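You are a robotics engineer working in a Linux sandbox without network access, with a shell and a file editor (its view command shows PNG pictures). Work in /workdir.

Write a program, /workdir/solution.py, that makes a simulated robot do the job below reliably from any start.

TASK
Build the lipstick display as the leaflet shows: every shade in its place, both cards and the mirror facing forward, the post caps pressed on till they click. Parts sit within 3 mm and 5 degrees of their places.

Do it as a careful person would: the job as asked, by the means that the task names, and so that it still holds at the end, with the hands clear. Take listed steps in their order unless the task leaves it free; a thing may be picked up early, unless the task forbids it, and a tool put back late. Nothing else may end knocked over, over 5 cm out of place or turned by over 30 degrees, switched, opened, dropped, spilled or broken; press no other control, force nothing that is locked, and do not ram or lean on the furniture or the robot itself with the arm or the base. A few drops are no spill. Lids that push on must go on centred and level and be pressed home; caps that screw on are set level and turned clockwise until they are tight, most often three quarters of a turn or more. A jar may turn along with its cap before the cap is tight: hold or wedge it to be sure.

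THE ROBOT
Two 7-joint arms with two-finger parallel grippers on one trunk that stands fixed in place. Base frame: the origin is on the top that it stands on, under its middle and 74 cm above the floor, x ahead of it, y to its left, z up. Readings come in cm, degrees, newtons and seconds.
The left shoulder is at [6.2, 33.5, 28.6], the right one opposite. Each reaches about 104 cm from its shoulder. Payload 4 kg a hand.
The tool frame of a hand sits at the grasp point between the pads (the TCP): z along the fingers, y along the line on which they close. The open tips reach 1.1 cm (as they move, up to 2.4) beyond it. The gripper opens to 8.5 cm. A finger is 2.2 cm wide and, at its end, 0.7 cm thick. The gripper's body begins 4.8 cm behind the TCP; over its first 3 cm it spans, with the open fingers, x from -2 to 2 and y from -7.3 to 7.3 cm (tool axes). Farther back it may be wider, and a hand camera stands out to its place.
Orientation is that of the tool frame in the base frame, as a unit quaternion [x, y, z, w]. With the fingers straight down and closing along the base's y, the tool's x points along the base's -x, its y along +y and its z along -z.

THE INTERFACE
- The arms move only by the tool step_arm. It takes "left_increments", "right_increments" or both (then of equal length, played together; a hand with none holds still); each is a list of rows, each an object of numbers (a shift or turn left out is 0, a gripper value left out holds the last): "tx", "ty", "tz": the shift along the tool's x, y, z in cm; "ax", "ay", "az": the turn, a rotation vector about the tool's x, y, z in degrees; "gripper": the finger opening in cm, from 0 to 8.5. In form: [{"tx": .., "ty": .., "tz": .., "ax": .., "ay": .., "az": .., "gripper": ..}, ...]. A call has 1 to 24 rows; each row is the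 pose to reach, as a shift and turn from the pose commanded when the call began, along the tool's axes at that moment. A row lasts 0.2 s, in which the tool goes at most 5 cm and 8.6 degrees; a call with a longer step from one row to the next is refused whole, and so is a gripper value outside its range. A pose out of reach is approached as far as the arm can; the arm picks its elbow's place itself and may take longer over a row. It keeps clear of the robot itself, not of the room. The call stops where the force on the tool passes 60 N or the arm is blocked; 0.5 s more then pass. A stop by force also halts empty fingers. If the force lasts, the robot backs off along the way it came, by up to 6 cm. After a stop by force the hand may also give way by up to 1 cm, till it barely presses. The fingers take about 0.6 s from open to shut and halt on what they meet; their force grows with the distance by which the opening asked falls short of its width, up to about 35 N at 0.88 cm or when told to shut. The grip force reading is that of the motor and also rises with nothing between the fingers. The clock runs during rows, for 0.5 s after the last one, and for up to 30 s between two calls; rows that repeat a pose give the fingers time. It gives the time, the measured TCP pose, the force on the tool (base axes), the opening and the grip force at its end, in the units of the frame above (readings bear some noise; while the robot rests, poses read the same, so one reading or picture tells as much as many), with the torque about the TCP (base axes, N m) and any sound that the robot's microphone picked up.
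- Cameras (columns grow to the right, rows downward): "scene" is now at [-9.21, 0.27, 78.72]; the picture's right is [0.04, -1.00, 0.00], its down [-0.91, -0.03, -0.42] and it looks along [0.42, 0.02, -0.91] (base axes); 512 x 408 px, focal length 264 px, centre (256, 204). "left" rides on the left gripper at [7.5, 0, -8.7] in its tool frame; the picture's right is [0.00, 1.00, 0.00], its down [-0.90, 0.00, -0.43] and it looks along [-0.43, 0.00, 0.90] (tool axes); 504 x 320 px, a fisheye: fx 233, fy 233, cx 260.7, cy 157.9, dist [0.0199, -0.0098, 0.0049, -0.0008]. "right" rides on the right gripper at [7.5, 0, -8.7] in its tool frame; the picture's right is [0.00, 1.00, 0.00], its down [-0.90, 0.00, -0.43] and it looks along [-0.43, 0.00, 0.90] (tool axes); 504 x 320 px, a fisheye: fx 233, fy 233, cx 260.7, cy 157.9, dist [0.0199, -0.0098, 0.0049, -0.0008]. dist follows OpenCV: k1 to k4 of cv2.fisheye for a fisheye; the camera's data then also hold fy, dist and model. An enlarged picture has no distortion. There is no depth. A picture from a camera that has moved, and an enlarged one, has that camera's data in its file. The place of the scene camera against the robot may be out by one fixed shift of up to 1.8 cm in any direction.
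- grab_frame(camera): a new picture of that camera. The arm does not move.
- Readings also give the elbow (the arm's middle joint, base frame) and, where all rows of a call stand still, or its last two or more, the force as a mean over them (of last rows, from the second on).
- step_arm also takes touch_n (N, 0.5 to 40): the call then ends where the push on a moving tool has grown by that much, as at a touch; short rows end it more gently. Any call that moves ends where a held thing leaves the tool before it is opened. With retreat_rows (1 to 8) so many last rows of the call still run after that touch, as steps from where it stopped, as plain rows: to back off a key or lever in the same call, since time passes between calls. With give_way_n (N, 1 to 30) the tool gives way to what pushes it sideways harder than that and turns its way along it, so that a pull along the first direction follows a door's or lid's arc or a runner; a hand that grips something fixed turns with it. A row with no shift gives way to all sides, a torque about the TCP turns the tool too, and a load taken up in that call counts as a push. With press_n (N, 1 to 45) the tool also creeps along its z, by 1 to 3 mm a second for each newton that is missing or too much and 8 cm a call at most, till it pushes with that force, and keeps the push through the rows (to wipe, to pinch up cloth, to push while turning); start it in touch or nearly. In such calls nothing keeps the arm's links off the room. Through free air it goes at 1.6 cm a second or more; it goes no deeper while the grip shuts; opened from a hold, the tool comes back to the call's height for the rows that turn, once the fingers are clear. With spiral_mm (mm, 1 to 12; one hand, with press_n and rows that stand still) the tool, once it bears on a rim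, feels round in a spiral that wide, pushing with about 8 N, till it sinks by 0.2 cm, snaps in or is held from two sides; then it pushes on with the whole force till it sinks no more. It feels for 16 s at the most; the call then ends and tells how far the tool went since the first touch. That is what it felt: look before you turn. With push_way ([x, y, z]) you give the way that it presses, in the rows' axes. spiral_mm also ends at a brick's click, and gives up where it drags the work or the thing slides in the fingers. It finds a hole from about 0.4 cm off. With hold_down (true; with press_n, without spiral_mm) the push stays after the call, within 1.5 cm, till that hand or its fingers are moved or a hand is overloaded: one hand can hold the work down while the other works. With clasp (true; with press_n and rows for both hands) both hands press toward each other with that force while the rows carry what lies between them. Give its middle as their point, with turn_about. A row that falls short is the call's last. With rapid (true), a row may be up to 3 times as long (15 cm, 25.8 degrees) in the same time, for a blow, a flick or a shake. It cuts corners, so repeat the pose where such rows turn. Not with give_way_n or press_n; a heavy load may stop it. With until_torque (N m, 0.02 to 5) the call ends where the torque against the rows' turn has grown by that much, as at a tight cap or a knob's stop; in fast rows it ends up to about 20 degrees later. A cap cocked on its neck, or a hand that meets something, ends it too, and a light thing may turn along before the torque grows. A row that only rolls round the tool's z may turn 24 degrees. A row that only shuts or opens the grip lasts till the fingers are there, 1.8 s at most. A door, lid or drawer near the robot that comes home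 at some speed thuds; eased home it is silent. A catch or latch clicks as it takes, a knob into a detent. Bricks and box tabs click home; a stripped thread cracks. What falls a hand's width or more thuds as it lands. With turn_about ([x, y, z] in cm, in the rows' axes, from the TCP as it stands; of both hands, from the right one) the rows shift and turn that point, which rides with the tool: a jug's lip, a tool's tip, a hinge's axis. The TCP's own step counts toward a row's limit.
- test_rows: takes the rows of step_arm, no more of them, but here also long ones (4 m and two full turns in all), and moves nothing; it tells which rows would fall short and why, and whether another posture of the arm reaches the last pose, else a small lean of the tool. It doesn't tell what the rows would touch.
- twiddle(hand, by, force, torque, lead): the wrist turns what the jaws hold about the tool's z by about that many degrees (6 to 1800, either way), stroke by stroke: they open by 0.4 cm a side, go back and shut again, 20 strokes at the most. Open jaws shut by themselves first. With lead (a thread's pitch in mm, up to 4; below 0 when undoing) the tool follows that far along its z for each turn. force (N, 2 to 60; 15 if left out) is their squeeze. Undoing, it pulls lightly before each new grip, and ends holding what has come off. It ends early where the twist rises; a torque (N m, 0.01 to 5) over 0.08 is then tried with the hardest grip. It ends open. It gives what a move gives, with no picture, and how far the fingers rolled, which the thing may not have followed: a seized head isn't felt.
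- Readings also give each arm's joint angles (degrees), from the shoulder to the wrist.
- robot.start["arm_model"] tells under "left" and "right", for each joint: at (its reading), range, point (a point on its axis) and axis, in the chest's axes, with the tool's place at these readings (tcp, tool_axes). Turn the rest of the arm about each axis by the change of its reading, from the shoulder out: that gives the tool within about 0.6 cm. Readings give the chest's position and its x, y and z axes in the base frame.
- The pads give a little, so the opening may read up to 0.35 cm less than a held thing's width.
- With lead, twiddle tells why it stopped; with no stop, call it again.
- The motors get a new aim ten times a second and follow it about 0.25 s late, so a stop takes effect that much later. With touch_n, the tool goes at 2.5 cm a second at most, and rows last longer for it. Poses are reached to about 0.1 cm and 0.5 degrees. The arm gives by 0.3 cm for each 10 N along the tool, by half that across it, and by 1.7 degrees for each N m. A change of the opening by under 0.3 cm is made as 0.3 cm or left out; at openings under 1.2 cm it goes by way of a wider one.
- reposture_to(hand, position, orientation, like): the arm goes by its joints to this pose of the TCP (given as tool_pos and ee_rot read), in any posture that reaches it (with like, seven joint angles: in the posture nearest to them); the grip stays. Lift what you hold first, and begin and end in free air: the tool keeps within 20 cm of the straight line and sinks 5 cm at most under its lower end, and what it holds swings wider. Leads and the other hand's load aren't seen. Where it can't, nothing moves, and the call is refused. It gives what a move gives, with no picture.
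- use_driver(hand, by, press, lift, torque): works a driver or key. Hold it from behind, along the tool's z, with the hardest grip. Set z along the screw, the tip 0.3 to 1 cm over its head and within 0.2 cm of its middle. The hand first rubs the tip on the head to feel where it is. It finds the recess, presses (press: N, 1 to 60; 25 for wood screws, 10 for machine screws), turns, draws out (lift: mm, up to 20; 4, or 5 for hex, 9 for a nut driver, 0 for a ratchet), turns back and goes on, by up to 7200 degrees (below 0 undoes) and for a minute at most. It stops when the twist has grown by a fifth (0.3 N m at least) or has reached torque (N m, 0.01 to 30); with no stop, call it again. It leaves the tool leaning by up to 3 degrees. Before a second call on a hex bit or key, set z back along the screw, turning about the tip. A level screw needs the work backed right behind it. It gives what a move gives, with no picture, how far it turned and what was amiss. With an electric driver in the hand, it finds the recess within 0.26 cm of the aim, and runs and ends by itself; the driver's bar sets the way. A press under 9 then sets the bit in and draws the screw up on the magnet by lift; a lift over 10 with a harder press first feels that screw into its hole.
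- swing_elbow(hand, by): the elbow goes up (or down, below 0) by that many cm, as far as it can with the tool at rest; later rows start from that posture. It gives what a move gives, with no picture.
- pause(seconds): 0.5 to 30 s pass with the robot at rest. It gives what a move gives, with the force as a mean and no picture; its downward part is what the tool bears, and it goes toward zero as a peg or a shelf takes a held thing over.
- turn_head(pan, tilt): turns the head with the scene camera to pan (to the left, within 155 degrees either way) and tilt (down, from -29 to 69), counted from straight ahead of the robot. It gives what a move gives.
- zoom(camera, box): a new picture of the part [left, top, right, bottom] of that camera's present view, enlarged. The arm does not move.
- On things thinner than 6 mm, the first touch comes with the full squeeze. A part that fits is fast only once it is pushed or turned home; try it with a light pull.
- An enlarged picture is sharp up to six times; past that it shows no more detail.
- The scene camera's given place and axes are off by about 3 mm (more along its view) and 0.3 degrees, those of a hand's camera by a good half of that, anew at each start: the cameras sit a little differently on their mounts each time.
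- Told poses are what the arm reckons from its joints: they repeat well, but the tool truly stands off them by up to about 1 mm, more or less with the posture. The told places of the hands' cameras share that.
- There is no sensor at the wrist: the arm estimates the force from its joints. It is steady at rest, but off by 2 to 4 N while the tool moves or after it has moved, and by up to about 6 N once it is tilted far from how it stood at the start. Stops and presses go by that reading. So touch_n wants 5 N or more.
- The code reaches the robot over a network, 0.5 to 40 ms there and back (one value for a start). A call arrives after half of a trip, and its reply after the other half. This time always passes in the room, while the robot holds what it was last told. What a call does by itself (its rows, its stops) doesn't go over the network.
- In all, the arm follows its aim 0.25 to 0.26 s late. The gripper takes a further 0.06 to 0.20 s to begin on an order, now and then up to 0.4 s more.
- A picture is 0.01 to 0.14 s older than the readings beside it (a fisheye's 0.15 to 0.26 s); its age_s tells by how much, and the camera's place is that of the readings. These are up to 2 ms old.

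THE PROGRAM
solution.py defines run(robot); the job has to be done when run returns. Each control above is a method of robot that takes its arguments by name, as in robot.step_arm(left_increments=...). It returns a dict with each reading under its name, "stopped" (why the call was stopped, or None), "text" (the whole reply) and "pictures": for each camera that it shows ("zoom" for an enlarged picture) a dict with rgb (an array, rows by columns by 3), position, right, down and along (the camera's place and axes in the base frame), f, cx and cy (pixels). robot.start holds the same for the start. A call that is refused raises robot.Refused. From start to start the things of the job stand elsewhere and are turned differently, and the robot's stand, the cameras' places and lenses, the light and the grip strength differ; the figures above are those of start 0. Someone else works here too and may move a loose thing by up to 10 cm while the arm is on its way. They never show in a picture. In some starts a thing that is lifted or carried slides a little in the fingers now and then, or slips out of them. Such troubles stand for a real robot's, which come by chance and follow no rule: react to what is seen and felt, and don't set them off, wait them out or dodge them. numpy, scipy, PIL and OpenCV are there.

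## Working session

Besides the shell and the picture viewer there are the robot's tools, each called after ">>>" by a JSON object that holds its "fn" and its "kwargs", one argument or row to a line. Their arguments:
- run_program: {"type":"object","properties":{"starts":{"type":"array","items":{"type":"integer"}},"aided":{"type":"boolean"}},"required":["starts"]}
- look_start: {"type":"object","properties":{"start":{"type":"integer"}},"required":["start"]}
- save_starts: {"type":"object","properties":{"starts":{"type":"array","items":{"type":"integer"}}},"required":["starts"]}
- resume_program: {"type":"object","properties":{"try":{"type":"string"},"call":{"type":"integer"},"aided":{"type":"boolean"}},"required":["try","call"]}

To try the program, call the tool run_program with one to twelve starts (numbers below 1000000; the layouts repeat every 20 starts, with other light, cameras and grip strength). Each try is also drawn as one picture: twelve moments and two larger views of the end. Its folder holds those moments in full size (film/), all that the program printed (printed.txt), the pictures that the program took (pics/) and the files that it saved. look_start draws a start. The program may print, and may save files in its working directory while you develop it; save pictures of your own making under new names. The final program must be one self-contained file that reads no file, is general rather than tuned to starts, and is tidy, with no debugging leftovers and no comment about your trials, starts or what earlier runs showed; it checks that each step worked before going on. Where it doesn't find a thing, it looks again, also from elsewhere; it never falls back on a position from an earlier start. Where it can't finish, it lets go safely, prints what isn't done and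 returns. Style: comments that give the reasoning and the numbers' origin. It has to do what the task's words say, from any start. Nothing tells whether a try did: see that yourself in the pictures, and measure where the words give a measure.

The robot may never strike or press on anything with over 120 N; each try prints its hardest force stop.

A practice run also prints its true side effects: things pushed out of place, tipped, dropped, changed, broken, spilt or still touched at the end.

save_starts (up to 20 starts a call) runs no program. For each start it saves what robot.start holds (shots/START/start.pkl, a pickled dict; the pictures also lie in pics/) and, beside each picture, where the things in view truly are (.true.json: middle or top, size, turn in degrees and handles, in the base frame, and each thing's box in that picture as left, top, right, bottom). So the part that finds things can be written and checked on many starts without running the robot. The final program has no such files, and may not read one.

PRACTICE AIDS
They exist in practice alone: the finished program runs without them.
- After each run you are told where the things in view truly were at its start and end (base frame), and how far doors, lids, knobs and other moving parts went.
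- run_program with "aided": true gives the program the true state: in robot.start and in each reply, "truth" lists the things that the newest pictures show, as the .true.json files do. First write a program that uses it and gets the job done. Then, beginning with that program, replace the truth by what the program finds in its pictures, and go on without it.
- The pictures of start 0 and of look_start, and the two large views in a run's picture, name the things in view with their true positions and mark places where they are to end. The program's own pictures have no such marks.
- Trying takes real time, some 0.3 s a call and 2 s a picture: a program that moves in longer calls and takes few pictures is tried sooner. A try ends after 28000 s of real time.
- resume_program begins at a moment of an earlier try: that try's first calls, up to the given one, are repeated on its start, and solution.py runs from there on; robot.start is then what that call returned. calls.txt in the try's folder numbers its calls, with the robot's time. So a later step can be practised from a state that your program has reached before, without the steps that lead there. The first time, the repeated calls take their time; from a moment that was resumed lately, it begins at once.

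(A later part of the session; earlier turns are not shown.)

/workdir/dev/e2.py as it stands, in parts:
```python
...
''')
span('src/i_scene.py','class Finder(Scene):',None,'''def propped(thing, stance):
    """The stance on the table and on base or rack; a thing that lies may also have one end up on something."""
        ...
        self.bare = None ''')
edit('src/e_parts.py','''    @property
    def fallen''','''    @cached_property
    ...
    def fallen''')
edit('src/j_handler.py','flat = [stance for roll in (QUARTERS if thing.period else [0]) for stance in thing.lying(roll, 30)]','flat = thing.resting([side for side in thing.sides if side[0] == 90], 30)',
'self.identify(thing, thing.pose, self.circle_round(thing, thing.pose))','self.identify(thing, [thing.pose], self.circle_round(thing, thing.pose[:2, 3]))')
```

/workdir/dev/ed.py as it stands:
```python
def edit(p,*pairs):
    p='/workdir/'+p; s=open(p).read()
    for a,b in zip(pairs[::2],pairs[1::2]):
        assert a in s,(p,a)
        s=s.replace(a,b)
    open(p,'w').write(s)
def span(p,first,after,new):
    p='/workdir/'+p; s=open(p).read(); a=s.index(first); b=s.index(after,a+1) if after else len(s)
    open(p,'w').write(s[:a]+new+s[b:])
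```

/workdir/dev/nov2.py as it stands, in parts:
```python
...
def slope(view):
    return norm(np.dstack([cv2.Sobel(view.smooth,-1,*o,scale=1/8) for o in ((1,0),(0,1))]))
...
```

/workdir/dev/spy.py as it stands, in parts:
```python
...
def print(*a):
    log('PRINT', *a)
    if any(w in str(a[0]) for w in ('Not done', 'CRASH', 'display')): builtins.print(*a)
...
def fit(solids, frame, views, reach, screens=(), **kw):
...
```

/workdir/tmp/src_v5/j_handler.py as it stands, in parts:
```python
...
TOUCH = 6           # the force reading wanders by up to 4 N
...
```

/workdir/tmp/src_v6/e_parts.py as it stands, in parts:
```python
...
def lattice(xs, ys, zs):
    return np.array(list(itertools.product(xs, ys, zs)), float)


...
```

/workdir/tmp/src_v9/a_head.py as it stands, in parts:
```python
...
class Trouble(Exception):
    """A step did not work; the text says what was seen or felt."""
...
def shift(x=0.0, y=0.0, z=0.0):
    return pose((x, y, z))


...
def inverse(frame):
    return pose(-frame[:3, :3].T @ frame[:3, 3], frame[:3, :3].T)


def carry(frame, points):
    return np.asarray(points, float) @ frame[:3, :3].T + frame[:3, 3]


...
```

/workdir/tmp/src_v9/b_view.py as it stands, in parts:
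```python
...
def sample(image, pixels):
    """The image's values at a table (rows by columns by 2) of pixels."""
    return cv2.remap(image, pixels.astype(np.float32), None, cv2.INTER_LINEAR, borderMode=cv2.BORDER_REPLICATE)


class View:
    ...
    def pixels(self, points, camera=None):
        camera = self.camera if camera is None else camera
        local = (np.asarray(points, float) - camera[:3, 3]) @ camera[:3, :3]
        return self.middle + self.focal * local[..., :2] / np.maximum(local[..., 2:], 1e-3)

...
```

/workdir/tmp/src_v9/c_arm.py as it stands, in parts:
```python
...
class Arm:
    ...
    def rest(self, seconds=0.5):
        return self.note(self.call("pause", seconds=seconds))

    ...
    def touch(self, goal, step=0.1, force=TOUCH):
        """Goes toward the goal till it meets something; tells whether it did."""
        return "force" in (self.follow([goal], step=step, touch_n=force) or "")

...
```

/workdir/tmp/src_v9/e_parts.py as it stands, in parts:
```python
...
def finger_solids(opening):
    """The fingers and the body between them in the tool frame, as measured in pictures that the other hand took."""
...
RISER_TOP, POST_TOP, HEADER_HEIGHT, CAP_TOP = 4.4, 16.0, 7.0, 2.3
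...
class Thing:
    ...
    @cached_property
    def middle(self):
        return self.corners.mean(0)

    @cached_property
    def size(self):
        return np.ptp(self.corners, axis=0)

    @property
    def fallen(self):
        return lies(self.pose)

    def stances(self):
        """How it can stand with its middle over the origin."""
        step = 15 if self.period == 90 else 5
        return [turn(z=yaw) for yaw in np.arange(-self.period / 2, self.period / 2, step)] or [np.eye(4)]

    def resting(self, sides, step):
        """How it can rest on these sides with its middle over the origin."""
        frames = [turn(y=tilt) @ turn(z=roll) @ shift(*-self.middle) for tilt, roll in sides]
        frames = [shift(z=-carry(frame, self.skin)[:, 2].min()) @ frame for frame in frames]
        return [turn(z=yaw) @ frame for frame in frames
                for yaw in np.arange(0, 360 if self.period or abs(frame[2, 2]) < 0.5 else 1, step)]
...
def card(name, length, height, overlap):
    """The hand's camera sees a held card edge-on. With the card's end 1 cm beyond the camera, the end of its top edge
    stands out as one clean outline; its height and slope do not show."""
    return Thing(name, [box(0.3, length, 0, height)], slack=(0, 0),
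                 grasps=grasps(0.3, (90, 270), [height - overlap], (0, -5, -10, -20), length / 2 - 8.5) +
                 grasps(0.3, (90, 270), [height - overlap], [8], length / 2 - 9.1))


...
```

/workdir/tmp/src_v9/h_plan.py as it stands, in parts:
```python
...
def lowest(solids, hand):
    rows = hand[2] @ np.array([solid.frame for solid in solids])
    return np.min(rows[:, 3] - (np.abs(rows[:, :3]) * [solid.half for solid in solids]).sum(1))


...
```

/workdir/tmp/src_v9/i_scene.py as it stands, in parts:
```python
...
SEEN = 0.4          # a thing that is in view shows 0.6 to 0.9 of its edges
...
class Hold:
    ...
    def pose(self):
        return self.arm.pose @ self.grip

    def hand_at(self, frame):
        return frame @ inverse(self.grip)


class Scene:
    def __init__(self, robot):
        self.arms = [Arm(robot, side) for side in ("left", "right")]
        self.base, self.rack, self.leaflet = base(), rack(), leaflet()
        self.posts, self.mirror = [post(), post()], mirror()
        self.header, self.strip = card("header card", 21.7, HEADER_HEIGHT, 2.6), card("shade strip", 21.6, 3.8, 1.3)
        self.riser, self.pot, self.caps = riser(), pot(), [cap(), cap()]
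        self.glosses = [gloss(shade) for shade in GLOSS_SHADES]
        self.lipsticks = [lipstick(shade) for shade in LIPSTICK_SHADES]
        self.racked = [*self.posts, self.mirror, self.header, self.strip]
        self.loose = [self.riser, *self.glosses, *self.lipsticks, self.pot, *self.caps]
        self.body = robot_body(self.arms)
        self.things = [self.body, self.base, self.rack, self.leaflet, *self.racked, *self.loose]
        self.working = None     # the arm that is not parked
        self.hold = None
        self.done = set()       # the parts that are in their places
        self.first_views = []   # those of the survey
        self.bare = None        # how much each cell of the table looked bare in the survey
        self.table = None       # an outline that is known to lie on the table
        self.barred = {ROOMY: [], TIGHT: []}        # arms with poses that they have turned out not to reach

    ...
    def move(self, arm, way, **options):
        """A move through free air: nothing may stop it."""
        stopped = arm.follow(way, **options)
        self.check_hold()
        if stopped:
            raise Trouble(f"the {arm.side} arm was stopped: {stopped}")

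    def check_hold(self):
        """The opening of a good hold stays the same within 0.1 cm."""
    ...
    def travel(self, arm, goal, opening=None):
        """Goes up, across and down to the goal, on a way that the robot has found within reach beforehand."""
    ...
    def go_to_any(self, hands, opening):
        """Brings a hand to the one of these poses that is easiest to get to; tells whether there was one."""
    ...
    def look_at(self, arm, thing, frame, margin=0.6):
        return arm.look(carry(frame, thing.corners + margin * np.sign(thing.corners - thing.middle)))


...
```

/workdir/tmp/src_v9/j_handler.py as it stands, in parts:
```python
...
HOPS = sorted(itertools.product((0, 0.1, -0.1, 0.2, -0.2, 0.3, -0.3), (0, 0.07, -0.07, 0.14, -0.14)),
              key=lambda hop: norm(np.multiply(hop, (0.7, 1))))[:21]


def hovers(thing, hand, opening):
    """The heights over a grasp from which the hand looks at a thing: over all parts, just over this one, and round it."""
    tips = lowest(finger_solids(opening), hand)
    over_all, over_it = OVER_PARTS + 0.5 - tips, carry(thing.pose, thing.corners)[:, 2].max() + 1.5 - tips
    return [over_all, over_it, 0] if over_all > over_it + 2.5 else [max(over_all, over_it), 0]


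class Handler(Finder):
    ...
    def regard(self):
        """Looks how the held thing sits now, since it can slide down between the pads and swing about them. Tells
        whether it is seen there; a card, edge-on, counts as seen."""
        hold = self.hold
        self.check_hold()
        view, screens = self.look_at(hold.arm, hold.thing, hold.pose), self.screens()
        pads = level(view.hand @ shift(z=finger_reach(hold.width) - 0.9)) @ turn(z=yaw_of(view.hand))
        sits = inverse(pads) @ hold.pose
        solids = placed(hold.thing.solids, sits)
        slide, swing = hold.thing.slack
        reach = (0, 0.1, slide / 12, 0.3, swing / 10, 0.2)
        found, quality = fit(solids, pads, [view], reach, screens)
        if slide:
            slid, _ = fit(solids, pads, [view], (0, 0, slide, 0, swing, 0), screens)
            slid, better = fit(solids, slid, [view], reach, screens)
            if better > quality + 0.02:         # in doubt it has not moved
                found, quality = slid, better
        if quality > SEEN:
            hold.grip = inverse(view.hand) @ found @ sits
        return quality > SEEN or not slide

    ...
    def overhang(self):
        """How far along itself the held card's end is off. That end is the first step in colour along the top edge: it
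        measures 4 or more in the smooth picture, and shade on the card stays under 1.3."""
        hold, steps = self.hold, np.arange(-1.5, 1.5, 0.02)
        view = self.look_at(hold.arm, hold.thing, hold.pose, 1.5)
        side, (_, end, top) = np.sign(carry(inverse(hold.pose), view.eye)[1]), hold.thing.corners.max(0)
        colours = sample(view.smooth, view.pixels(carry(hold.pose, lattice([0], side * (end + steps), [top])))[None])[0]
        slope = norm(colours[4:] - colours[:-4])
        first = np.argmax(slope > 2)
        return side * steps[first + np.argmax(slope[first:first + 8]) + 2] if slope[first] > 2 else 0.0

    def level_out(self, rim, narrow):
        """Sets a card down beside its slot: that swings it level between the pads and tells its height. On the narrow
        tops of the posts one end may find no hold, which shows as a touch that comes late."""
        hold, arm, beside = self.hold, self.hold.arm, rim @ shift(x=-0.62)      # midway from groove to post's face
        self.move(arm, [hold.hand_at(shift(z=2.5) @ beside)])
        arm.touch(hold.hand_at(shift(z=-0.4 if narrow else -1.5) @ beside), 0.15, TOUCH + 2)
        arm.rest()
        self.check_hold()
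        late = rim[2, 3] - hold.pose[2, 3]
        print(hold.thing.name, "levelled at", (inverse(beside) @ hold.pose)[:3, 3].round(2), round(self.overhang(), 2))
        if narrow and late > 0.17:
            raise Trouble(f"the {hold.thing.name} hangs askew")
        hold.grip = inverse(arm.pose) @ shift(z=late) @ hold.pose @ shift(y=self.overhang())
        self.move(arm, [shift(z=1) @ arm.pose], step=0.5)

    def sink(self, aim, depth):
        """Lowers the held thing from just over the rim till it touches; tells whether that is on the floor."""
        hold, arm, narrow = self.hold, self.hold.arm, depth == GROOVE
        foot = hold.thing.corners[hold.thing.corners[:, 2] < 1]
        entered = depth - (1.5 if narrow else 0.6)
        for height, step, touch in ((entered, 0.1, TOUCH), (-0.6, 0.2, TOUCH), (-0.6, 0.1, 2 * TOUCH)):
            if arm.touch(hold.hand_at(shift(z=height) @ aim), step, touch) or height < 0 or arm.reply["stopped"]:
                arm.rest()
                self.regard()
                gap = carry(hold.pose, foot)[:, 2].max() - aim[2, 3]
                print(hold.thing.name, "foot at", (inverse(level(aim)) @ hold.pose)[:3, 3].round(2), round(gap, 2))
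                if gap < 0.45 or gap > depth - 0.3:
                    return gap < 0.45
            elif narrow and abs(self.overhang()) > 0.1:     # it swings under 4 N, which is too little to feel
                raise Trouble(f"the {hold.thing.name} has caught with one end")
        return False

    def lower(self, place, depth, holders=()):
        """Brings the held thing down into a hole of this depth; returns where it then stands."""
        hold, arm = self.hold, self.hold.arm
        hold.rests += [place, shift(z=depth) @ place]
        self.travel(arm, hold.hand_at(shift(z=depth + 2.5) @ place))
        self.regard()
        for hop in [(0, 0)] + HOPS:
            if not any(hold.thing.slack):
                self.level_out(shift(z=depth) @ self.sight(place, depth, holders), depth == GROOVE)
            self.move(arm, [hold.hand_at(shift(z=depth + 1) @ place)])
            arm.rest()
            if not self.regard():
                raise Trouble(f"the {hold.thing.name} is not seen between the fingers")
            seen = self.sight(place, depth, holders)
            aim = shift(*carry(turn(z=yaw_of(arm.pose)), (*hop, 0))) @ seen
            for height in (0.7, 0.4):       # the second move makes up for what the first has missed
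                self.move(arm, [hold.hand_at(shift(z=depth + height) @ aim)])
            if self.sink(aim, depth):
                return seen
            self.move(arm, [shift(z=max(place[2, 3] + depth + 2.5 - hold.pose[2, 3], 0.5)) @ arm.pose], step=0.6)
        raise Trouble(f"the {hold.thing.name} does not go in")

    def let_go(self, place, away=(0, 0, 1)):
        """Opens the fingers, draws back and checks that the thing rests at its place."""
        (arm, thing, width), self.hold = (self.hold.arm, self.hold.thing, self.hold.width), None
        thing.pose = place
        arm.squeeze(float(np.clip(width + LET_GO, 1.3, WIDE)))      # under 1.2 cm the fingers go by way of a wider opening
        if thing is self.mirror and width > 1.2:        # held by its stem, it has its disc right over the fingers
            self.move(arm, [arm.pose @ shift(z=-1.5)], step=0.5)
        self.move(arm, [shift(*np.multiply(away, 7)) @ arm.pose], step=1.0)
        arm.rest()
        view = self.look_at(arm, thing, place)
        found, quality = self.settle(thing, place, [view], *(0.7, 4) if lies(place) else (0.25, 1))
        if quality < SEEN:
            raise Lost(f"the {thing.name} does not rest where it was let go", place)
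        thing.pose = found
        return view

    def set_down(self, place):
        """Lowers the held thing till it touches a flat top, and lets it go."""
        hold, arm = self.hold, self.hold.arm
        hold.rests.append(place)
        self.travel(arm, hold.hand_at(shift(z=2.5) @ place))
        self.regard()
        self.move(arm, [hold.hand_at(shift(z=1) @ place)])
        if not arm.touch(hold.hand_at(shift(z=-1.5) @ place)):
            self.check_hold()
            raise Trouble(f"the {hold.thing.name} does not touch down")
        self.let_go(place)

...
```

```bash
cd /workdir && awk '/ATTEMPT header/{c++} c==1' runs/035_start47/log.txt | head -60 | cut -c1-230
```

```text
[355 393s] ATTEMPT header card
[355 393s] PLAN header card [41.22 36.45  0.5 ] yaw -0.2 tilt 0.0 -> left pick yaw -90 to [34.  4. 10.] 0 put yaw -90 lean 0 cost 2.1
[364 404s]  fit#45 take header card d [-0.05 -0.02  0.  ] [0.   0.   0.15] q 0.96 TRUE gap [0.06 0.1  0.  ] tilt 0 yaw -90.0
[366 407s]  step l 11 {'touch_n': 8} pos [41.22 38.75  7.14] F [ 0.2 -0.2  1.9] [0.22 0.   0.22] w 2.33 0.1 |  
[368 408s]  fit#46 take header card d [-0.01  0.01  0.  ] [ 0.    0.   -0.03] q 0.97 TRUE gap [0.07 0.11 0.  ] tilt 0 yaw -90.0
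[370 410s]  step l 1 {} pos [41.22 38.75  7.15] F [ 0.1 -0.2  1.9] [0.28 0.05 0.29] w 0.28 35.8 |  
[372 411s]  fit#47 take header card d [-0.01 -0.01  0.  ] [0. 0. 0.] q 0.96 TRUE gap [0.05 0.12 0.  ] tilt 0 yaw -90.0
[381 426s]  fit#48 regard/lower header card d [0.   0.02 0.  ] [-0.   -0.    0.05] q 0.73 TRUE gap [ 0.02  0.19 -2.42] tilt 2 yaw -90.0
[381 426s]  REGARD header card foot moved [-0.01  0.05  0.01] [ 0.08 -0.04  0.19] TRUE gap [ 0.02  0.19 -2.42] tilt 2 yaw -90.0
[382 426s]  fit#49 sight header card d [-0.05  0.07  0.  ] [ 0.   0.  -0.3] q 0.81 
[384 430s]  step l 21 {'touch_n': 8} pos [33.43  6.36 25.26] F [1.6 0.7 1.5] [ 0.04  0.07 -0.1 ] w 0.33 35.6 | stopped in row 9 (left hand): TOUCH 
[386 431s] PRINT header card levelled at [-0.05 -0.    1.84] -0.14
[391 433s]  fit#50 regard/lower header card d [ 0.   -0.04  0.  ] [-0.   -0.    0.06] q 0.54 TRUE gap [ 0.23  0.37 -0.57] tilt 4 yaw -90.0
[391 433s]  REGARD header card foot moved [-0.01 -0.04 -0.01] [ 0.09 -0.12  0.19] TRUE gap [ 0.23  0.37 -0.57] tilt 4 yaw -90.0
[392 433s]  fit#51 sight header card d [-0.02  0.01  0.  ] [ 0.    0.   -0.02] q 0.69 
[395 438s]  step l 18 {'touch_n': 6} pos [34.17  6.48 25.1 ] F [0.8 0.9 0.9] [-0.15  0.1  -0.02] w 0.33 35.6 | stopped in row 10 (left hand): TOUCH 
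[397 439s]  fit#52 regard/sink header card d [ 0.   -0.02  0.  ] [-0.    0.   -0.07] q 0.55 TRUE gap [ 0.36  0.52 -0.63] tilt 6 yaw -90.0
[397 439s]  REGARD header card foot moved [ 0.02 -0.05  0.01] [-0.06 -0.01 -0.  ] TRUE gap [ 0.36  0.52 -0.63] tilt 6 yaw -90.0
[397 439s] PRINT header card foot at [ 0.04 -0.03  7.04] 7.06
[399 440s]  fit#53 sight header card d [-0.01 -0.02  0.  ] [ 0.    0.   -0.22] q 0.72 
[401 445s]  step l 20 {'touch_n': 8} pos [33.57  6.48 25.79] F [1.3 0.2 2.6] [ 0.01  0.15 -0.06] w 0.33 35.6 | stopped in row 17 (left hand): TOUCH 
[403 446s] PRINT header card levelled at [0.05 0.01 0.48] 0.2
[408 449s]  fit#54 regard/lower header card d [0.   0.02 0.  ] [-0.   -0.    0.04] q 0.69 TRUE gap [ 0.21  0.33 -0.18] tilt 5 yaw -90.0
[408 449s]  REGARD header card foot moved [0.01 0.   0.  ] [ 0.   -0.06  0.19] TRUE gap [ 0.21  0.33 -0.18] tilt 5 yaw -90.0
[409 449s]  fit#55 sight header card d [ 0.06 -0.02  0.  ] [0.  0.  0.1] q 0.63 
[412 455s]  step l 20 {'touch_n': 6} pos [34.16  6.27 24.59] F [ 1.6 -1.3  7.1] [0.29 0.13 0.13] w 0.33 35.6 |  
[414 458s]  step l 24 {'touch_n': 6} pos [34.24  5.86 23.24] F [1.7 0.8 1.9] [-0.07  0.24 -0.02] w 0.33 35.4 | stopped in row 10 (left hand): TOUCH 
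[416 459s]  fit#56 regard/sink header card d [-0.   -0.02  0.  ] [-0.   -0.    0.05] q 0.63 TRUE gap [ 0.2   1.09 -0.38] tilt 18 yaw -90.0
[416 459s]  REGARD header card foot moved [ 0.04 -0.01  0.  ] [ 0.01 -0.03  0.23] TRUE gap [ 0.2   1.09 -0.38] tilt 18 yaw -90.0
[416 459s] PRINT header card foot at [ 0.16 -0.51  4.68] 4.73
[417 464s]  step l 24 {'touch_n': 12} pos [34.31  5.67 21.27] F [ 2.6 -7.3  8.3] [0.25 0.26 0.24] w 0.33 35.8 |  
[418 469s]  step l 24 {'touch_n': 12} pos [34.27  5.74 18.81] F [  1.5 -10.2   6.3] [0.22 0.1  0.18] w 0.28 35.3 |  
[419 471s]  step l 5 {'touch_n': 12} pos [34.3   5.76 18.67] F [ 2.4 -8.7 13.9] [0.18 0.2  0.11] w 0.28 35.5 |  
[421 472s]  fit#57 regard/sink header card d [ 0.   -0.06  0.  ] [-0.    0.   -0.43] q 0.42 TRUE gap [ 0.28  3.   -0.32] tilt 47 yaw -90.0
[421 472s]  REGARD header card foot moved [-0.   -0.12  0.01] [-0.09 -0.06 -0.34] TRUE gap [ 0.28  3.   -0.32] tilt 47 yaw -90.0
[421 472s] PRINT header card foot at [ 0.07 -0.63  0.12] 0.21
[425 477s]  fit#58 let_go header card d [-0.   -0.11  0.  ] [ 0.    0.   -1.49] q 0.64 TRUE gap [ 0.11  2.3  -0.2 ] tilt 48 yaw -90.0
[425 477s] ATTEMPT post cap
[425 477s] PLAN post cap [16.05 24.75  0.  ] yaw -0.0 tilt 0.0 -> right pick yaw -135 to [34. 15. 17.] 0 put yaw -90 lean 0 cost 3.4
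[425 477s] PLAN post cap [16.05 24.75  0.  ] yaw -0.0 tilt 0.0 -> left pick yaw 90 to [34. 15. 17.] 0 put yaw 90 lean 30 cost 3.9
[434 487s]  fit#59 take post cap d [0.06 0.1  0.  ] [0. 0. 0.] q 0.83 
[436 491s]  step l 13 {'touch_n': 8} pos [16.12 24.26  6.  ] F [1.7 0.9 2.8] [-0.31  0.02  0.22] w 4.4 0.0 |  
[438 492s]  fit#60 take post cap d [0.01 0.06 0.  ] [0. 0. 0.] q 0.82 
[440 495s]  step l 7 {'touch_n': 8} pos [16.13 24.18  2.74] F [2.  0.8 2.6] [-0.18  0.41  0.26] w 4.4 0.1 |  
[442 496s]  fit#61 take post cap d [-0.01  0.02  0.  ] [0. 0. 0.] q 0.7 
[444 498s]  step l 1 {} pos [16.12 24.2   2.71] F [1.2 0.7 1.8] [-0.01  0.19  0.09] w 2.4 40.8 |  
[446 499s]  fit#62 take post cap d [0.02 0.03 0.  ] [0. 0. 0.] q 0.56 
[454 510s]  fit#63 regard/lower post cap d [ 0.   -0.02  0.04] [ 0.01 -0.   -0.  ] q 0.55 
[454 510s]  fit#64 regard/lower post cap d [0.   0.   0.05] [0. 0. 0.] q 0.55 
[454 510s]  fit#65 regard/lower post cap d [ 0.   -0.02  0.04] [ 0.04 -0.   -0.  ] q 0.56 
[454 510s]  REGARD post cap foot moved [-0.   -0.03  0.04] [-0.02 -0.04  0.05] 
[457 512s]  fit#66 regard/lower post cap d [0.   0.01 0.01] [ 0.01  0.   -0.  ] q 0.63 
[457 512s]  fit#67 regard/lower post cap d [0.   0.   0.01] [0. 0. 0.] q 0.63 
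[457 512s]  fit#68 regard/lower post cap d [0.   0.01 0.01] [ 0.01 -0.   -0.  ] q 0.63 
[457 512s]  REGARD post cap foot moved [0.02 0.   0.02] [-0.02 -0.01  0.07] 
[458 512s]  fit#69 sight post cap d [0.03 0.08 0.  ] [0. 0. 0.] q 0.77 
[461 516s]  step l 10 {'touch_n': 6} pos [34.19 14.78 19.6 ] F [1.7 0.3 3.5] [-0.34  0.34  0.34] w 2.4 41.1 |  
[462 517s]  step l 4 {'touch_n': 6} pos [34.17 14.8  19.56] F [1.9 0.  2.8] [-0.18  0.28  0.26] w 2.4 40.8 | stopped in row 4 (left hand): TOUCH 
[464 518s]  fit#70 regard/sink post cap d [ 0.   -0.01 -0.01] [ 0.01 -0.   -0.  ] q 0.69 
[464 518s]  fit#71 regard/sink post cap d [ 0.  0. -0.] [0. 0. 0.] q 0.65 
```

```bash
cd /workdir && cat dev/sv.py dev/dry.py | head -120; cat dev/sum.py
```

```text
import pickle,glob,sys,os,json
import numpy as np, cv2
from PIL import Image
ROOT='/workdir'
def lib():
    g={}
    for f in sorted(glob.glob(ROOT+'/src/*.py')):
        exec(compile(open(f).read(),f,'exec'),g)
    return g
G=lib(); globals().update({k:v for k,v in G.items() if not k.startswith('__')})
def unpack(d):
    v=View.__new__(View); v.__dict__=dict(d); v.likenesses={}; return v
def survey(n):
    f=glob.glob(f'{ROOT}/runs/0{"09" if n<10 else "10"}_start{n}/survey.pkl')[0]
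    d=pickle.load(open(f,'rb')); T=[]
    for s,v,t in d:
        for o in t or []:
            if not any(o['name']==p['name'] and np.hypot(*np.subtract(o['centre'],p['centre'])[:2])<.5 for p in T): T.append(o)
    return [(s,unpack(v)) for s,v,t in d],T
def u8(im): return np.clip(im,0,255).astype('uint8')
def save(im,f): Image.fromarray(u8(im)).save(ROOT+'/tmp/'+f)
def tile(ims,cols,scale=1):
    ims=[cv2.resize(u8(i),None,fx=scale,fy=scale,interpolation=cv2.INTER_AREA if scale<1 else cv2.INTER_CUBIC) for i in ims]
    h=max(i.shape[0] for i in ims); w=max(i.shape[1] for i in ims); cols=min(cols,len(ims))
    W=np.zeros((h*((len(ims)+cols-1)//cols),w*cols,3),'uint8')
    for j,i in enumerate(ims):
        if i.ndim==2: i=np.dstack([i]*3)
        W[(j//cols)*h:(j//cols)*h+i.shape[0],(j%cols)*w:(j%cols)*w+i.shape[1]]=i
    return W
def draw(v,solids,frame,scale=2,im=None,col=(0,255,0),gain=1,screens=(),crop=False):
    if im is None: im=cv2.resize(u8(255*(np.clip(v.rgb/255*gain,0,1))**.75),None,fx=scale,fy=scale,interpolation=cv2.INTER_CUBIC)
    e=Edges(v,solids,frame,.1,screens)
    for p in e.pixels:
        cv2.circle(im,tuple((((p+.5)*scale-.5)*16).astype(int)),14,col,-1,cv2.LINE_AA,4)
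    if crop and len(e.pixels):
        lo=np.maximum((e.pixels.min(0)*scale-crop).astype(int),0); hi=(e.pixels.max(0)*scale+crop).astype(int)
        im=im[lo[1]:hi[1],lo[0]:hi[0]]
    return im
def rect(v,frame,x0,x1,y0,y1,z,res):
    xs=x1-(np.arange(int(round((x1-x0)/res)))+.5)*res; ys=y1-(np.arange(int(round((y1-y0)/res)))+.5)*res
    X,Y=np.meshgrid(xs,ys,indexing='ij')
    return cv2.remap(v.rgb,v.pixels(carry(frame,np.stack([X,Y,np.full_like(X,z)],-1))).astype('float32'),None,cv2.INTER_CUBIC)
np.set_printoptions(precision=3,suppress=True,linewidth=160)
# dry run of the planning on stored layouts, with no robot:  python dry.py seed_count layouts...
from sv import *
import time, itertools
from dataclasses import replace
G['print']=lambda *a:None
G['fit']=lambda solids,frame,*a:(frame,1)
class FakeRobot:
    class Refused(Exception): pass
    def __init__(s,n): s.start=pickle.load(open(f'{ROOT}/shots/0/start.pkl','rb'))
def fake(arm):
    arm.told=arm.pose
    def follow(way,step=4,grip=None,**o):
        for h in way:
            w=arm.wrist_turn(h); arm.told=h
            if w is not None: arm.reply[arm.side+'_joint angles']=[0]*6+[-arm.sign*w]
        if grip is not None: arm.reply[arm.side+'_grip_width']=grip or arm.want
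        arm.reply['stopped']=None; return None
    arm.reply=dict(arm.reply); arm.follow=follow; arm.rest=lambda *a:None; arm.reaches=lambda way:all(arm.wrist_turn(h) is not None for h in way[-1:]); arm.look_round=lambda:[]; arm.call=lambda *a,**k:None; arm.note=lambda r:None
    def press(*a,**k): arm.clicks+=1
    arm.touch=lambda g,*a:(follow([g]),True)[1]; arm.press=press; arm.raise_elbow=lambda:None; arm.want=0
class Dry(Builder):
    def look_at(s,arm,*a):
        v=type('V',(),{})(); v.hand=arm.pose; return v
    def settle(s,thing,guess,*a,**k): return guess,1
    def identify(s,*a): return True
    def circle_round(s,*a): return []
    def regard(s): return True
    def sight(s,place,*a): return place
    def level_out(s,*a): pass
    def overhang(s): return 0
    def check_hold(s): pass
    def sink(s,aim,depth): s.hold.arm.follow([s.hold.hand_at(aim)]); return True
    def take(s,thing,plan):
        plan.arm.want=plan.grasp.width; s.line+=f" {plan.arm.side[0]}{180-tilt_of(plan.grasp.hand):.0f}:{plan.cost:.0f}"; s.takes+=1; super().take(thing,plan)
def setup(n,seed=0):
    b=Dry(FakeRobot(0)); [fake(a) for a in b.arms]; b.line=''; b.takes=0
    big=pickle.load(open(f'{ROOT}/tmp/big{n}.pkl','rb')); sm=pickle.load(open(f'{ROOT}/tmp/small{n}.pkl','rb'))
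    b.base.pose,b.rack.pose,b.leaflet.pose=big['base'],big['rack'],big['leaflet']; b.fill_rack()
    for t in b.loose: t.pose=sm[t.name+str(int(t is b.caps[1]))]
    f=f'{ROOT}/tmp/bare{n}.npy'
    if not os.path.exists(f): np.save(f,Chart([v for s,v in survey(n)[0]],TABLE_LOW,TABLE_HIGH).layer('bare',0))
    b.bare=np.load(f)
    rng=np.random.default_rng(seed); b0=[replace(t) for t in b.things]
    for t in b.loose if seed else ():
        for _ in range(30):
            a=rng.uniform(0,2*np.pi); P=shift(*rng.uniform(3,10)*np.array([np.cos(a),np.sin(a)]))@t.pose@turn(z=rng.uniform(-20,20))
            if clearance(t.solids,shift(z=.2)@P,b.cloud(t),2.1)>2 and -8<P[0,3]<60 and abs(P[1,3])<68: t.pose=P; break
    feet=cloud_of(b0); b.table=cv2.convexHull(feet[feet[:,2]<1,:2].astype('float32'))
    for a in b.arms: a.follow([shift(z=36-a.pose[2,3])@a.pose]); b.working=None; b.park(a)
    return b
if __name__=='__main__':
  for seed in map(int,sys.argv[1].split(',')):
    for n in map(int,sys.argv[2:]):
        t0=time.time(); b=setup(n,seed)
        def pr(t): b.line+=f' [{t}]'
        G['print']=pr; b.survey=lambda:None; b.build()
        miss=[t.name for t in b.racked+b.loose if t not in b.done]
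        if miss: b.line+=f' [MISSING {miss}]'
        if b.takes>19: b.line+=f' [takes {b.takes}]'
        print(n,seed,b.line if os.environ.get('V') else ''.join(__import__('re').findall(r'\[.*?\]',b.line)),round(time.time()-t0),flush=True)
# compact summary of logs: python sum.py 014
import sys,glob,re
vec=lambda s:[float(x) for x in s.split()]
for f in sorted(glob.glob(f'/workdir/runs/{sys.argv[1]}*/log.txt'),key=lambda f:int(f.split('start')[-1].split('/')[0])):
    print('==',f.split('/')[-2]); L=open(f).read().split('\n')
    for l in L:
        show=any(w in l for w in (' test ','spiral','CRASH','none','cpu','NOTE')) or ('heard' in l and 'snap' not in l) or ('stopped' in l and 'TOUCH' not in l)
        if 'PRINT' in l:
            m=re.search(r'foot at \[(.*?)\] (\S+)',l)
            show=not m or max(map(abs,vec(m.group(1))+[float(m.group(2))]))>.3
        m=re.search(r'REGARD.*moved \[(.*?)\] \[(.*?)\]',l)
        if m and (max(map(abs,vec(m.group(1))))>.2 or max(map(abs,vec(m.group(2))))>1.2): show=True
        m=re.search(r'TRUE gap \[(.*?)\] tilt (\S+)',l)
        if m and max(map(abs,vec(m.group(1))))>.32 and ' spot ' not in l and ' regard' not in l: show=True
        m=re.search(r' q ([\d.]+)',l)
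        if m and float(m.group(1))<.5 and ' spot ' not in l: show=True
        if show: print(re.sub(r'\s+',' ',l)[:int(sys.argv[2]) if len(sys.argv)>2 else 170])
```

```bash
cd /workdir/dev && cat slips.py; python3 slips.py 0{14..35} 2>&1 | tail -70 | cut -c1-170
```

```text
import sys,glob,re
for f in sorted(sum((glob.glob(f'/workdir/runs/{r}*/log.txt') for r in sys.argv[1:]),[])):
    out=[]
    for l in open(f):
        m=re.search(r'\[(\d+) (\d+)s\]  REGARD (.*) foot moved \[(.*?)\] \[(.*?)\](?: TRUE gap \[(.*?)\])?',l)
        if m:
            d=list(map(float,m.group(4).split())); g=list(map(float,m.group(6).split())) if m.group(6) else [0,0,0]
            if d[2]+g[2]<-0.15 and (d[2]<-.15 or g[2]<-.2): out.append(f"{m.group(3)}@{m.group(2)} {d[2]+g[2]:.2f}")
        m=re.search(r'\[(\d+) (\d+)s\] PRINT.*?the (.*) (has slipped|is no longer)',l)
        if m: out.append(f"{'OUT' if 'slip' in m.group(4) else 'MOVED'} {m.group(3)}@{m.group(2)}")
    print(f.split('/')[-2],'; '.join(out))
014_start0 
014_start1 
014_start2 
014_start3 
014_start5 
014_start6 
015_start0 
015_start2 
015_start5 
015_start6 
016_start0 OUT shade strip@731; OUT shade strip@731
016_start2 MOVED post cap@489; shade strip@882 -0.29; shade strip@885 -0.25; shade strip@905 -0.30; shade strip@908 -0.29; shade strip@911 -0.43; shade strip@935 -0.38; s
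016_start6 shade strip@813 -1.07
016_start7 
017_start0 gloss riser@553 -0.64; mirror@863 -0.72; mirror@920 -0.20; mirror@1055 -0.21; mirror@1086 -0.19; brown lipstick@1508 -0.16
017_start13 
017_start2 
017_start4 post@286 -0.31; header card@400 -0.34; OUT gloss riser@599; wand pot@1114 -0.25
017_start7 
018_start0 OUT orange gloss@441
018_start4 
019_start2 MOVED wand pot@1147
019_start5 MOVED post cap@761
020_start1 OUT post cap@458; OUT post cap@561; gloss riser@669 -0.28; OUT wand pot@1392; wand pot@1452 -0.57; OUT red lipstick@1535; OUT brown lipstick@1765
020_start3 OUT post cap@450; OUT post cap@550; OUT pink gloss@698; MOVED red gloss@734
020_start8 OUT post cap@439; OUT post cap@743; OUT pink gloss@1023; OUT red gloss@1067; OUT pink gloss@1154; OUT red gloss@1332
021_start21 
021_start26 OUT gloss riser@629; gloss riser@704 -0.47; OUT purple lipstick@1388
021_start28 OUT post@333
021_start30 
021_start31 post@332 -0.15
022_start0 
022_start26 post@354 -0.24; post cap@461 -0.47
022_start28 OUT gloss riser@594
022_start4 post@364 -0.29; pink gloss@736 -0.25; mirror@1030 -0.40
023_start20 header card@412 -0.73; header card@425 -1.56; header card@428 -1.49; header card@441 -2.55; header card@453 -2.53; header card@456 -2.54; header card@469 -3.5
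023_start24 MOVED wand pot@1072; OUT beige lipstick@1590
023_start33 post@296 -1.26; post@298 -2.00; orange gloss@709 -0.28; wand pot@979 -0.34
023_start35 
024_start20 
024_start24 
025_start24 
026_start1 OUT post@300; OUT post@676; OUT post@760; OUT pink gloss@914; OUT red gloss@983; OUT mirror@1338; OUT wand pot@1438; OUT mirror@1850; OUT red lipstick@2249; OU
026_start2 OUT post@312; OUT post@659; OUT pink gloss@938; OUT red gloss@1008; OUT mirror@1173; OUT wand pot@1551; OUT red lipstick@1977; OUT purple lipstick@2167
026_start5 OUT post@291; OUT post@371; OUT post cap@965; OUT post cap@1208; OUT pink gloss@1493; OUT red gloss@1565; MOVED red gloss@1792; OUT mirror@2093; OUT wand pot@2
026_start8 OUT post@313; OUT post@442; OUT pink gloss@630; OUT red gloss@706; OUT red gloss@926; OUT mirror@1012; MOVED wand pot@1069; mirror@1189 -0.21; OUT wand pot@128
027_start36 
027_start37 
027_start38 post@368 -0.23; OUT post cap@491; OUT gloss riser@855; shade strip@1222 -0.64; purple lipstick@1500 -0.20
027_start39 
028_start37 
029_start37 
030_start37 
031_start37 
032_start37 
033_start37 
034_start40 MOVED post cap@451; mirror@1034 -0.92; purple lipstick@1399 -0.22
034_start41 red gloss@803 -0.24; OUT purple gloss@835; OUT red lipstick@1097
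034_start42 
034_start43 post@323 -0.26; post@377 -0.33; post cap@563 -0.26
034_start44 MOVED wand pot@1151
035_start45 post@350 -2.00; post@352 -2.68; post@359 -1.28; OUT header card@386; OUT gloss riser@580; MOVED gloss riser@613; OUT purple gloss@1002; OUT purple gloss@1228;
035_start46 post@366 -0.26; gloss riser@642 -0.41; pink gloss@698 -0.27
035_start47 header card@426 -2.41; header card@433 -0.58; header card@439 -0.62; header card@459 -0.38; header card@472 -0.31; orange gloss@775 -0.39; pink lipstick@1183 
```

```bash
cd /workdir && awk '/ATTEMPT post/{c++} c==2' runs/035_start45/log.txt | head -42 | cut -c1-200
```

```text
[292 314s] ATTEMPT post
[292 314s] PLAN post [41.92 54.08  0.5 ] yaw 0.0 tilt 0.0 -> left pick yaw -90 to [39.  8.  1.] 0 put yaw 90 lean 0 cost 1.8
[292 314s] PLAN post [41.92 54.08  0.5 ] yaw 0.0 tilt 0.0 -> left pick yaw -90 to [39.  8.  1.] 0 put yaw 90 lean 10 cost 2.4
[292 314s] PLAN post [41.92 54.08  0.5 ] yaw 0.0 tilt 0.0 -> left pick yaw -90 to [39.  8.  1.] 0 put yaw 90 lean 10 cost 2.6
[292 314s] PLAN post [41.92 54.08  0.5 ] yaw 0.0 tilt 0.0 -> left pick yaw -90 to [39.  8.  1.] 0 put yaw 90 lean 20 cost 3.1
[300 320s]  fit#38 take post d [ 0.01 -0.2   0.  ] [ 0.    0.   -1.58] q 0.84 TRUE gap [0.07 0.11 0.05] tilt 0 yaw -90.0
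[302 323s]  step l 11 {'touch_n': 8} pos [42.01 54.39 15.77] F [ 1.1  0.4 -2.1] [-0.14  0.1  -0.07] w 4.04 0.2 |  
[304 324s]  fit#39 take post d [-0.01 -0.08  0.  ] [ 0.    0.   -0.15] q 0.77 TRUE gap [0.08 0.2  0.05] tilt 0 yaw -90.0
[306 326s]  step l 1 {} pos [42.04 54.38 15.66] F [ 1.9 -0.5 -1.4] [ 0.05  0.24 -0.16] w 2.04 34.8 |  
[308 327s]  fit#40 take post d [-0.04  0.01  0.  ] [0. 0. 0.] q 0.79 TRUE gap [0.12 0.18 0.05] tilt 0 yaw -91.0
[318 350s]  fit#41 regard/lower post d [ 0.    0.03 -0.05] [ 0.21 -0.15 -0.01] q 0.5 TRUE gap [ 0.13 -0.21 -1.97] tilt 0 yaw 90.0
[318 350s]  fit#43 regard/lower post d [-0.    0.    0.71] [ 0.15  1.3  -0.04] q 0.59 TRUE gap [ 0.09 -0.07 -2.72] tilt 0 yaw 90.0
[318 350s]  REGARD post foot moved [-0.35  0.01  0.72] [ 0.11  1.24 -0.  ] TRUE gap [ 0.09 -0.07 -2.72] tilt 0 yaw 90.0
[321 352s]  fit#44 regard/lower post d [-0.   -0.01 -0.02] [ 0.27 -0.23 -0.01] q 0.49 TRUE gap [ 0.12 -0.11 -2.69] tilt 1 yaw 91.0
[321 352s]  fit#46 regard/lower post d [ 0.    0.03 -1.46] [-0.04  0.86  0.02] q 0.62 TRUE gap [ 0.14 -0.02 -1.25] tilt 1 yaw 91.0
[321 352s]  REGARD post foot moved [-0.15  0.02 -1.43] [-0.11  0.78  0.04] TRUE gap [ 0.14 -0.02 -1.25] tilt 1 yaw 91.0
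[322 352s]  fit#47 sight post d [-0.04  0.01  0.  ] [0. 0. 0.] q 0.71 
[325 356s]  step l 11 {'touch_n': 6} pos [39.29  6.88 19.01] F [ 1.6 -1.8  1.3] [-0.19  0.44  0.06] w 1.99 34.8 |  
[326 358s]  step l 15 {'touch_n': 6} pos [39.28  6.86 17.99] F [ 1.1 -0.2  1.2] [-0.29  0.31  0.03] w 1.99 34.7 | stopped in row 8 (left hand): TOUCH 
[328 359s]  fit#48 regard/sink post d [ 0.    0.03 -0.02] [-0.26 -0.03  0.08] q 0.55 TRUE gap [ 0.1  -0.09 -1.25] tilt 1 yaw 90.0
[328 359s]  fit#50 regard/sink post d [ 0.   -0.01 -1.3 ] [ 0.11 -0.59  0.02] q 0.86 TRUE gap [ 0.09 -0.16  0.03] tilt 1 yaw 90.0
[328 359s]  REGARD post foot moved [ 0.15  0.02 -1.31] [ 0.07 -0.67  0.01] TRUE gap [ 0.09 -0.16  0.03] tilt 1 yaw 90.0
[328 359s] PRINT post foot at [-0.03  0.16  0.02] 0.04
[332 364s]  fit#51 let_go post d [-0.02  0.09  0.  ] [ 0.    0.   -0.32] q 0.86 TRUE gap [ 0.1  -0.1   0.05] tilt 0 yaw 90.0
[332 364s] ATTEMPT header card
[332 364s] PLAN header card [46.22 51.59  0.5 ] yaw 0.0 tilt 0.0 -> left pick yaw -90 to [39. 19. 10.] 0 put yaw -90 lean 0 cost 2.0
[341 374s]  fit#52 take header card d [-0.1  -0.03  0.  ] [ 0.    0.   -0.01] q 0.95 TRUE gap [0.04 0.01 0.  ] tilt 0 yaw -90.0
[343 377s]  step l 11 {'touch_n': 8} pos [46.33 53.85  7.21] F [ 2.3  0.1 -0.9] [-0.05  0.36 -0.06] w 2.33 0.1 |  
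[345 378s]  fit#53 take header card d [0.01 0.01 0.  ] [ 0.    0.   -0.01] q 0.96 TRUE gap [ 0.06 -0.    0.  ] tilt 0 yaw -90.0
[347 380s]  step l 1 {} pos [46.35 53.85  7.25] F [ 2.3  0.1 -0.9] [-0.08  0.37 -0.04] w 0.29 29.7 |  
[349 381s]  fit#54 take header card d [-0.    0.02  0.  ] [0. 0. 0.] q 0.97 TRUE gap [0.08 0.   0.  ] tilt 0 yaw -90.0
[352 384s]  step l 5 {} pos [46.41 53.75 23.33] F [0.7 0.  0.4] [-0.27  0.09  0.05] w 0.0 24.7 | stopped in row 5 (left hand): the held thing left the tool 
[353 386s] PRINT Trouble: the header card has slipped out of the fingers.
[353 386s] CIRCLE header card [46.22 51.5 ]
[377 403s] IDENT#0 header card 3 1 [46.22 51.5   0.5 ] yaw 0.0 tilt 0.0 -> False
[382 411s]   reposture_to  [-53. -13.  35. 106.   8.  85.  -2.] -> [-90. -10.   7. 105.   1.  84.   8.] moved [-0.02  0.02  0.03]
[408 433s]   reposture_to  [-39. -15. -37. 106.  -9.  86.  94.] -> [  1. -12.  -9. 107.  -1.  84.  80.] moved [-0.02  0.01 -0.05]
[442 464s]   reposture_to  [-53.  14.  52.  86. -11.  86.  15.] -> [-86.  10.   9.  86.  -2.  84.   5.] moved [-0.02 -0.04 -0.02]
[473 490s]   reposture_to  [-38. -15. -35. 106.  -9.  86.  94.] -> [  1. -12.  -9. 107.  -2.  85.  81.] moved [ 0.03 -0.01  0.03]
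[501 508s] CIRCLE header card [51.63 49.77]
[507 526s]   reposture_to  [-55.  13.  48.  86.  -9.  86.  14.] -> [-85.  10.   9.  85.  -1.  85.   5.] moved [-0.03  0.    0.05]
[533 547s] IDENT#1 header card 3 10 [53.53 52.59  0.15] yaw -179.6 tilt 90.0 -> [46.76 51.63  1.92] yaw -0.2 tilt 90.0 TRUE gap [ 0.04 -0.02 -0.52] tilt 111 yaw -90.0
```

```bash
cd /workdir && grep -h "levelled at" runs/02[4-9]*/log.txt runs/03[45]*/log.txt | sed 's/.*PRINT//' | sort | awk '{printf "%s | ", $0} NR%3==0 {print ""}' | cut -c1-220; echo; grep -h "card foot at\|strip foot at" runs/02[4-9]*/log.txt runs/03[45]*/log.txt | sed 's/.*PRINT//' | sort | awk '{printf "%s | ", $0} NR%3==0 {print ""}' | cut -c1-220
```

```text
 header card levelled at [ 0.01 -0.05  0.  ] 0.0 |  header card levelled at [ 0.02 -0.04  0.01] 0.0 |  header card levelled at [ 0.02 -0.04 -0.01] 0.0 | 
 header card levelled at [ 0.03 -0.05  0.  ] 0.0 |  header card levelled at [ 0.04 -0.02  0.01] 0.02 |  header card levelled at [ 0.04 -0.03 -0.05] 0.0 | 
 header card levelled at [ 0.1   0.03 -0.06] 0.0 |  header card levelled at [ 0.1  -0.02 -0.01] 0.0 |  header card levelled at [ 0.13 -0.07 -0.05] 0.02 | 
 header card levelled at [-0.01 -0.    0.01] 0.02 |  header card levelled at [-0.05 -0.    1.84] -0.14 |  header card levelled at [0.01 0.05 0.29] 0.04 | 
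 header card levelled at [0.03 0.05 0.  ] 0.0 |  header card levelled at [0.05 0.01 0.48] 0.2 |  shade strip levelled at [ 0.   -0.06 -0.01] -0.02 | 
 shade strip levelled at [ 0.02 -0.05 -0.03] -0.02 |  shade strip levelled at [ 0.02 -0.06 -0.  ] -0.02 |  shade strip levelled at [ 0.06  0.02 -0.03] -0.02 | 
 shade strip levelled at [-0.   -0.05  0.03] 0.02 |  shade strip levelled at [-0.01 -0.04  0.03] -0.02 |  shade strip levelled at [-0.01 -0.04 -0.02] -0.02 | 
 shade strip levelled at [-0.02  0.03 -0.  ] -0.0 |  shade strip levelled at [-0.02 -0.02  0.03] -0.0 |  shade strip levelled at [-0.02 -0.04 -0.03] -0.0 | 
 shade strip levelled at [-0.04 -0.01 -0.02] -0.0 |  shade strip levelled at [0.04 0.06 0.46] 0.04 | 

 header card foot at [ 0.   -0.01 -0.06] 0.01 |  header card foot at [ 0.02 -0.07  0.06] 0.08 |  header card foot at [ 0.03 -0.01  0.  ] 0.01 | 
 header card foot at [ 0.03 -0.01  0.04] 0.05 |  header card foot at [ 0.03 -0.03 -0.01] -0.0 |  header card foot at [ 0.04 -0.03  7.04] 7.06 | 
 header card foot at [ 0.04 -0.05  0.01] 0.01 |  header card foot at [ 0.05 -0.03  0.02] 0.04 |  header card foot at [ 0.06  0.   -0.01] -0.0 | 
 header card foot at [ 0.07 -0.63  0.12] 0.21 |  header card foot at [ 0.16 -0.51  4.68] 4.73 |  header card foot at [-0.01 -0.01 -0.02] -0.02 | 
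 header card foot at [-0.01 -0.07 -0.01] -0.0 |  header card foot at [-0.05  0.01 -0.01] 0.01 |  header card foot at [0.01 0.   0.01] 0.02 | 
 shade strip foot at [ 0.   -0.01 -0.02] -0.02 |  shade strip foot at [ 0.   -0.1  -0.01] 0.01 |  shade strip foot at [ 0.01  0.01 -0.08] -0.01 | 
 shade strip foot at [ 0.02 -0.03  0.01] 0.04 |  shade strip foot at [ 0.02 -0.05  0.01] 0.03 |  shade strip foot at [ 0.03  0.05 -0.04] -0.02 | 
 shade strip foot at [ 0.03 -0.05  0.04] 0.07 |  shade strip foot at [ 0.06 -0.03  0.04] 0.06 |  shade strip foot at [-0.   -0.02 -0.04] -0.01 | 
 shade strip foot at [-0.01 -0.02  0.04] 0.05 |  shade strip foot at [-0.01 -0.08  0.01] 0.03 |  shade strip foot at [-0.02 -0.02 -0.03] 0.02 | 
```

```bash
cd /workdir/dev && cat > /tmp/e.py <<'EOF'
from ed import *
edit('src/e_parts.py',
'''    @property
    def fallen(self):
''','''    @property
    def flat(self):
        return self.size[0] < 0.5

    @property
    def fallen(self):
''')
edit('src/i_scene.py','card("header card", 21.7, HEADER_HEIGHT, 2.6)','card("header card", 21.7, HEADER_HEIGHT, 4.0)')
edit('src/i_scene.py','''    def hand_at(self, frame):
''','''    @property
    def overlap(self):
        """How far the fingertips reach down past the thing's top."""
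        return carry(self.pose, self.thing.corners)[:, 2].max() - lowest(finger_solids(round(self.width, 1)), self.arm.pose)

    def hand_at(self, frame):
''')
span('src/j_handler.py','        if slide:\n            slid, _','        if quality > SEEN:\n            hold.grip','''        for drop in np.arange(0, hold.overlap - slide, 1.5 * slide) if slide else ():
            slid, _ = fit(solids, shift(z=-drop) @ pads, [view], (0, 0, slide, 0, swing, 0), screens)
            slid, better = fit(solids, slid, [view], reach, screens)
            if better > quality + 0.02 + 0.03 * drop:       # in doubt it has not moved
                found, quality = slid, better
''')
edit('src/j_handler.py','return quality > SEEN or not slide','return quality > SEEN or hold.thing.flat')
span('src/j_handler.py','    def level_out(','    def sink(','''    def level_out(self, rim, narrow):
        """Sets a card down beside its slot: that swings it level between the pads and tells its height. On the narrow
        tops of the posts one end may find no hold, which shows as a touch that comes late."""
        hold, arm, beside = self.hold, self.hold.arm, rim @ shift(x=-0.62)      # midway from groove to post's face
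        for height in (HOVER, 1, 1, 1):
            self.move(arm, [hold.hand_at(shift(z=height) @ beside)])
            arm.touch(hold.hand_at(shift(z=-0.4 if narrow else -1.5) @ beside), 0.15, TOUCH + 2)
            arm.rest()
            self.check_hold()
            late = rim[2, 3] - hold.pose[2, 3]
            print(hold.thing.name, "levelled at", (inverse(beside) @ hold.pose)[:3, 3].round(2), round(self.overhang(), 2), round(hold.overlap, 2))
            if narrow and late > 0.17:
                break
            hold.grip = inverse(arm.pose) @ shift(z=late) @ hold.pose @ shift(y=self.overhang())
            self.move(arm, [shift(z=1) @ arm.pose], step=0.5)
            if narrow and hold.overlap < 1.2:       # held by so little, it would swing in the grooves
                break
            if abs(late) < 0.15:        # a card that has not slid touches within 0.06 cm
                return
        raise Trouble(f"the {hold.thing.name} hangs askew")

''')
edit('src/j_handler.py','''            elif narrow and abs(self.overhang()) > 0.1:     # it swings under 4 N, which is too little to feel''',
'''            if narrow and abs(self.overhang()) > 0.1:       # it swings under 4 N, which is too little to feel''',
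'''        self.travel(arm, hold.hand_at(shift(z=depth + 2.5) @ place))
        self.regard()
        for hop in [(0, 0)] + HOPS:
            if not any(hold.thing.slack):''','''        self.travel(arm, hold.hand_at(shift(z=depth + HOVER) @ place))
        self.regard()
        for hop in [(0, 0)] + HOPS:
            if hold.thing.flat:''',
'''        self.travel(arm, hold.hand_at(shift(z=2.5) @ place))''','''        self.travel(arm, hold.hand_at(shift(z=HOVER) @ place))''',
'''        colours = sample(view.smooth, view.pixels(carry(hold.pose, lattice([0], side * (end + steps), [top])))[None])[0]
''','''        pixels = view.pixels(carry(hold.pose, lattice([0], side * (end + steps), [top])))
        colours = sample(view.smooth, pixels[None])[0]
''','if slope[first] > 2 else 0.0','if slope[first] > 2 else 0.0',
'''        self.move(arm, [shift(*np.multiply(away, 7)) @ arm.pose], step=1.0)
        arm.rest()
        view = self.look_at(arm, thing, place)
''','''        self.move(arm, [shift(*np.multiply(away, 7)) @ arm.pose], step=1.0)
        if thing.flat:      # edge-on, a card shows neither its height nor its slope
            self.go_to_any([shift(*step) @ arm.pose for step in lattice((-7, -9), [0], (1, 4, 7))], round(arm.width, 1))
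        self.working.rest()
        view = self.look_at(self.working, thing, place)
''',
'''def hovers(''','''HOVER = 3.5         # the height over its place at which a thing arrives; it may have slid down by up to 2.5 cm


def hovers(''','''(0.7, 1))))[:21]


HOVER''','''(0.7, 1))))[:21]
HOVER''')
EOF
python3 /tmp/e.py 2>&1 || (cp /tmp/e.py e_tmp.py && python3 e_tmp.py; rm e_tmp.py); grep -n "HOVER" ../src/*.py
```

```text
Traceback (most recent call last):
  File "/tmp/e.py", line 1, in <module>
    from ed import *
ModuleNotFoundError: No module named 'ed'
../src/j_handler.py:11:HOVER = 3.5         # the height over its place at which a thing arrives; it may have slid down by up to 2.5 cm
../src/j_handler.py:113:        for height in (HOVER, 1, 1, 1):
../src/j_handler.py:151:        self.travel(arm, hold.hand_at(shift(z=depth + HOVER) @ place))
../src/j_handler.py:191:        self.travel(arm, hold.hand_at(shift(z=HOVER) @ place))
```

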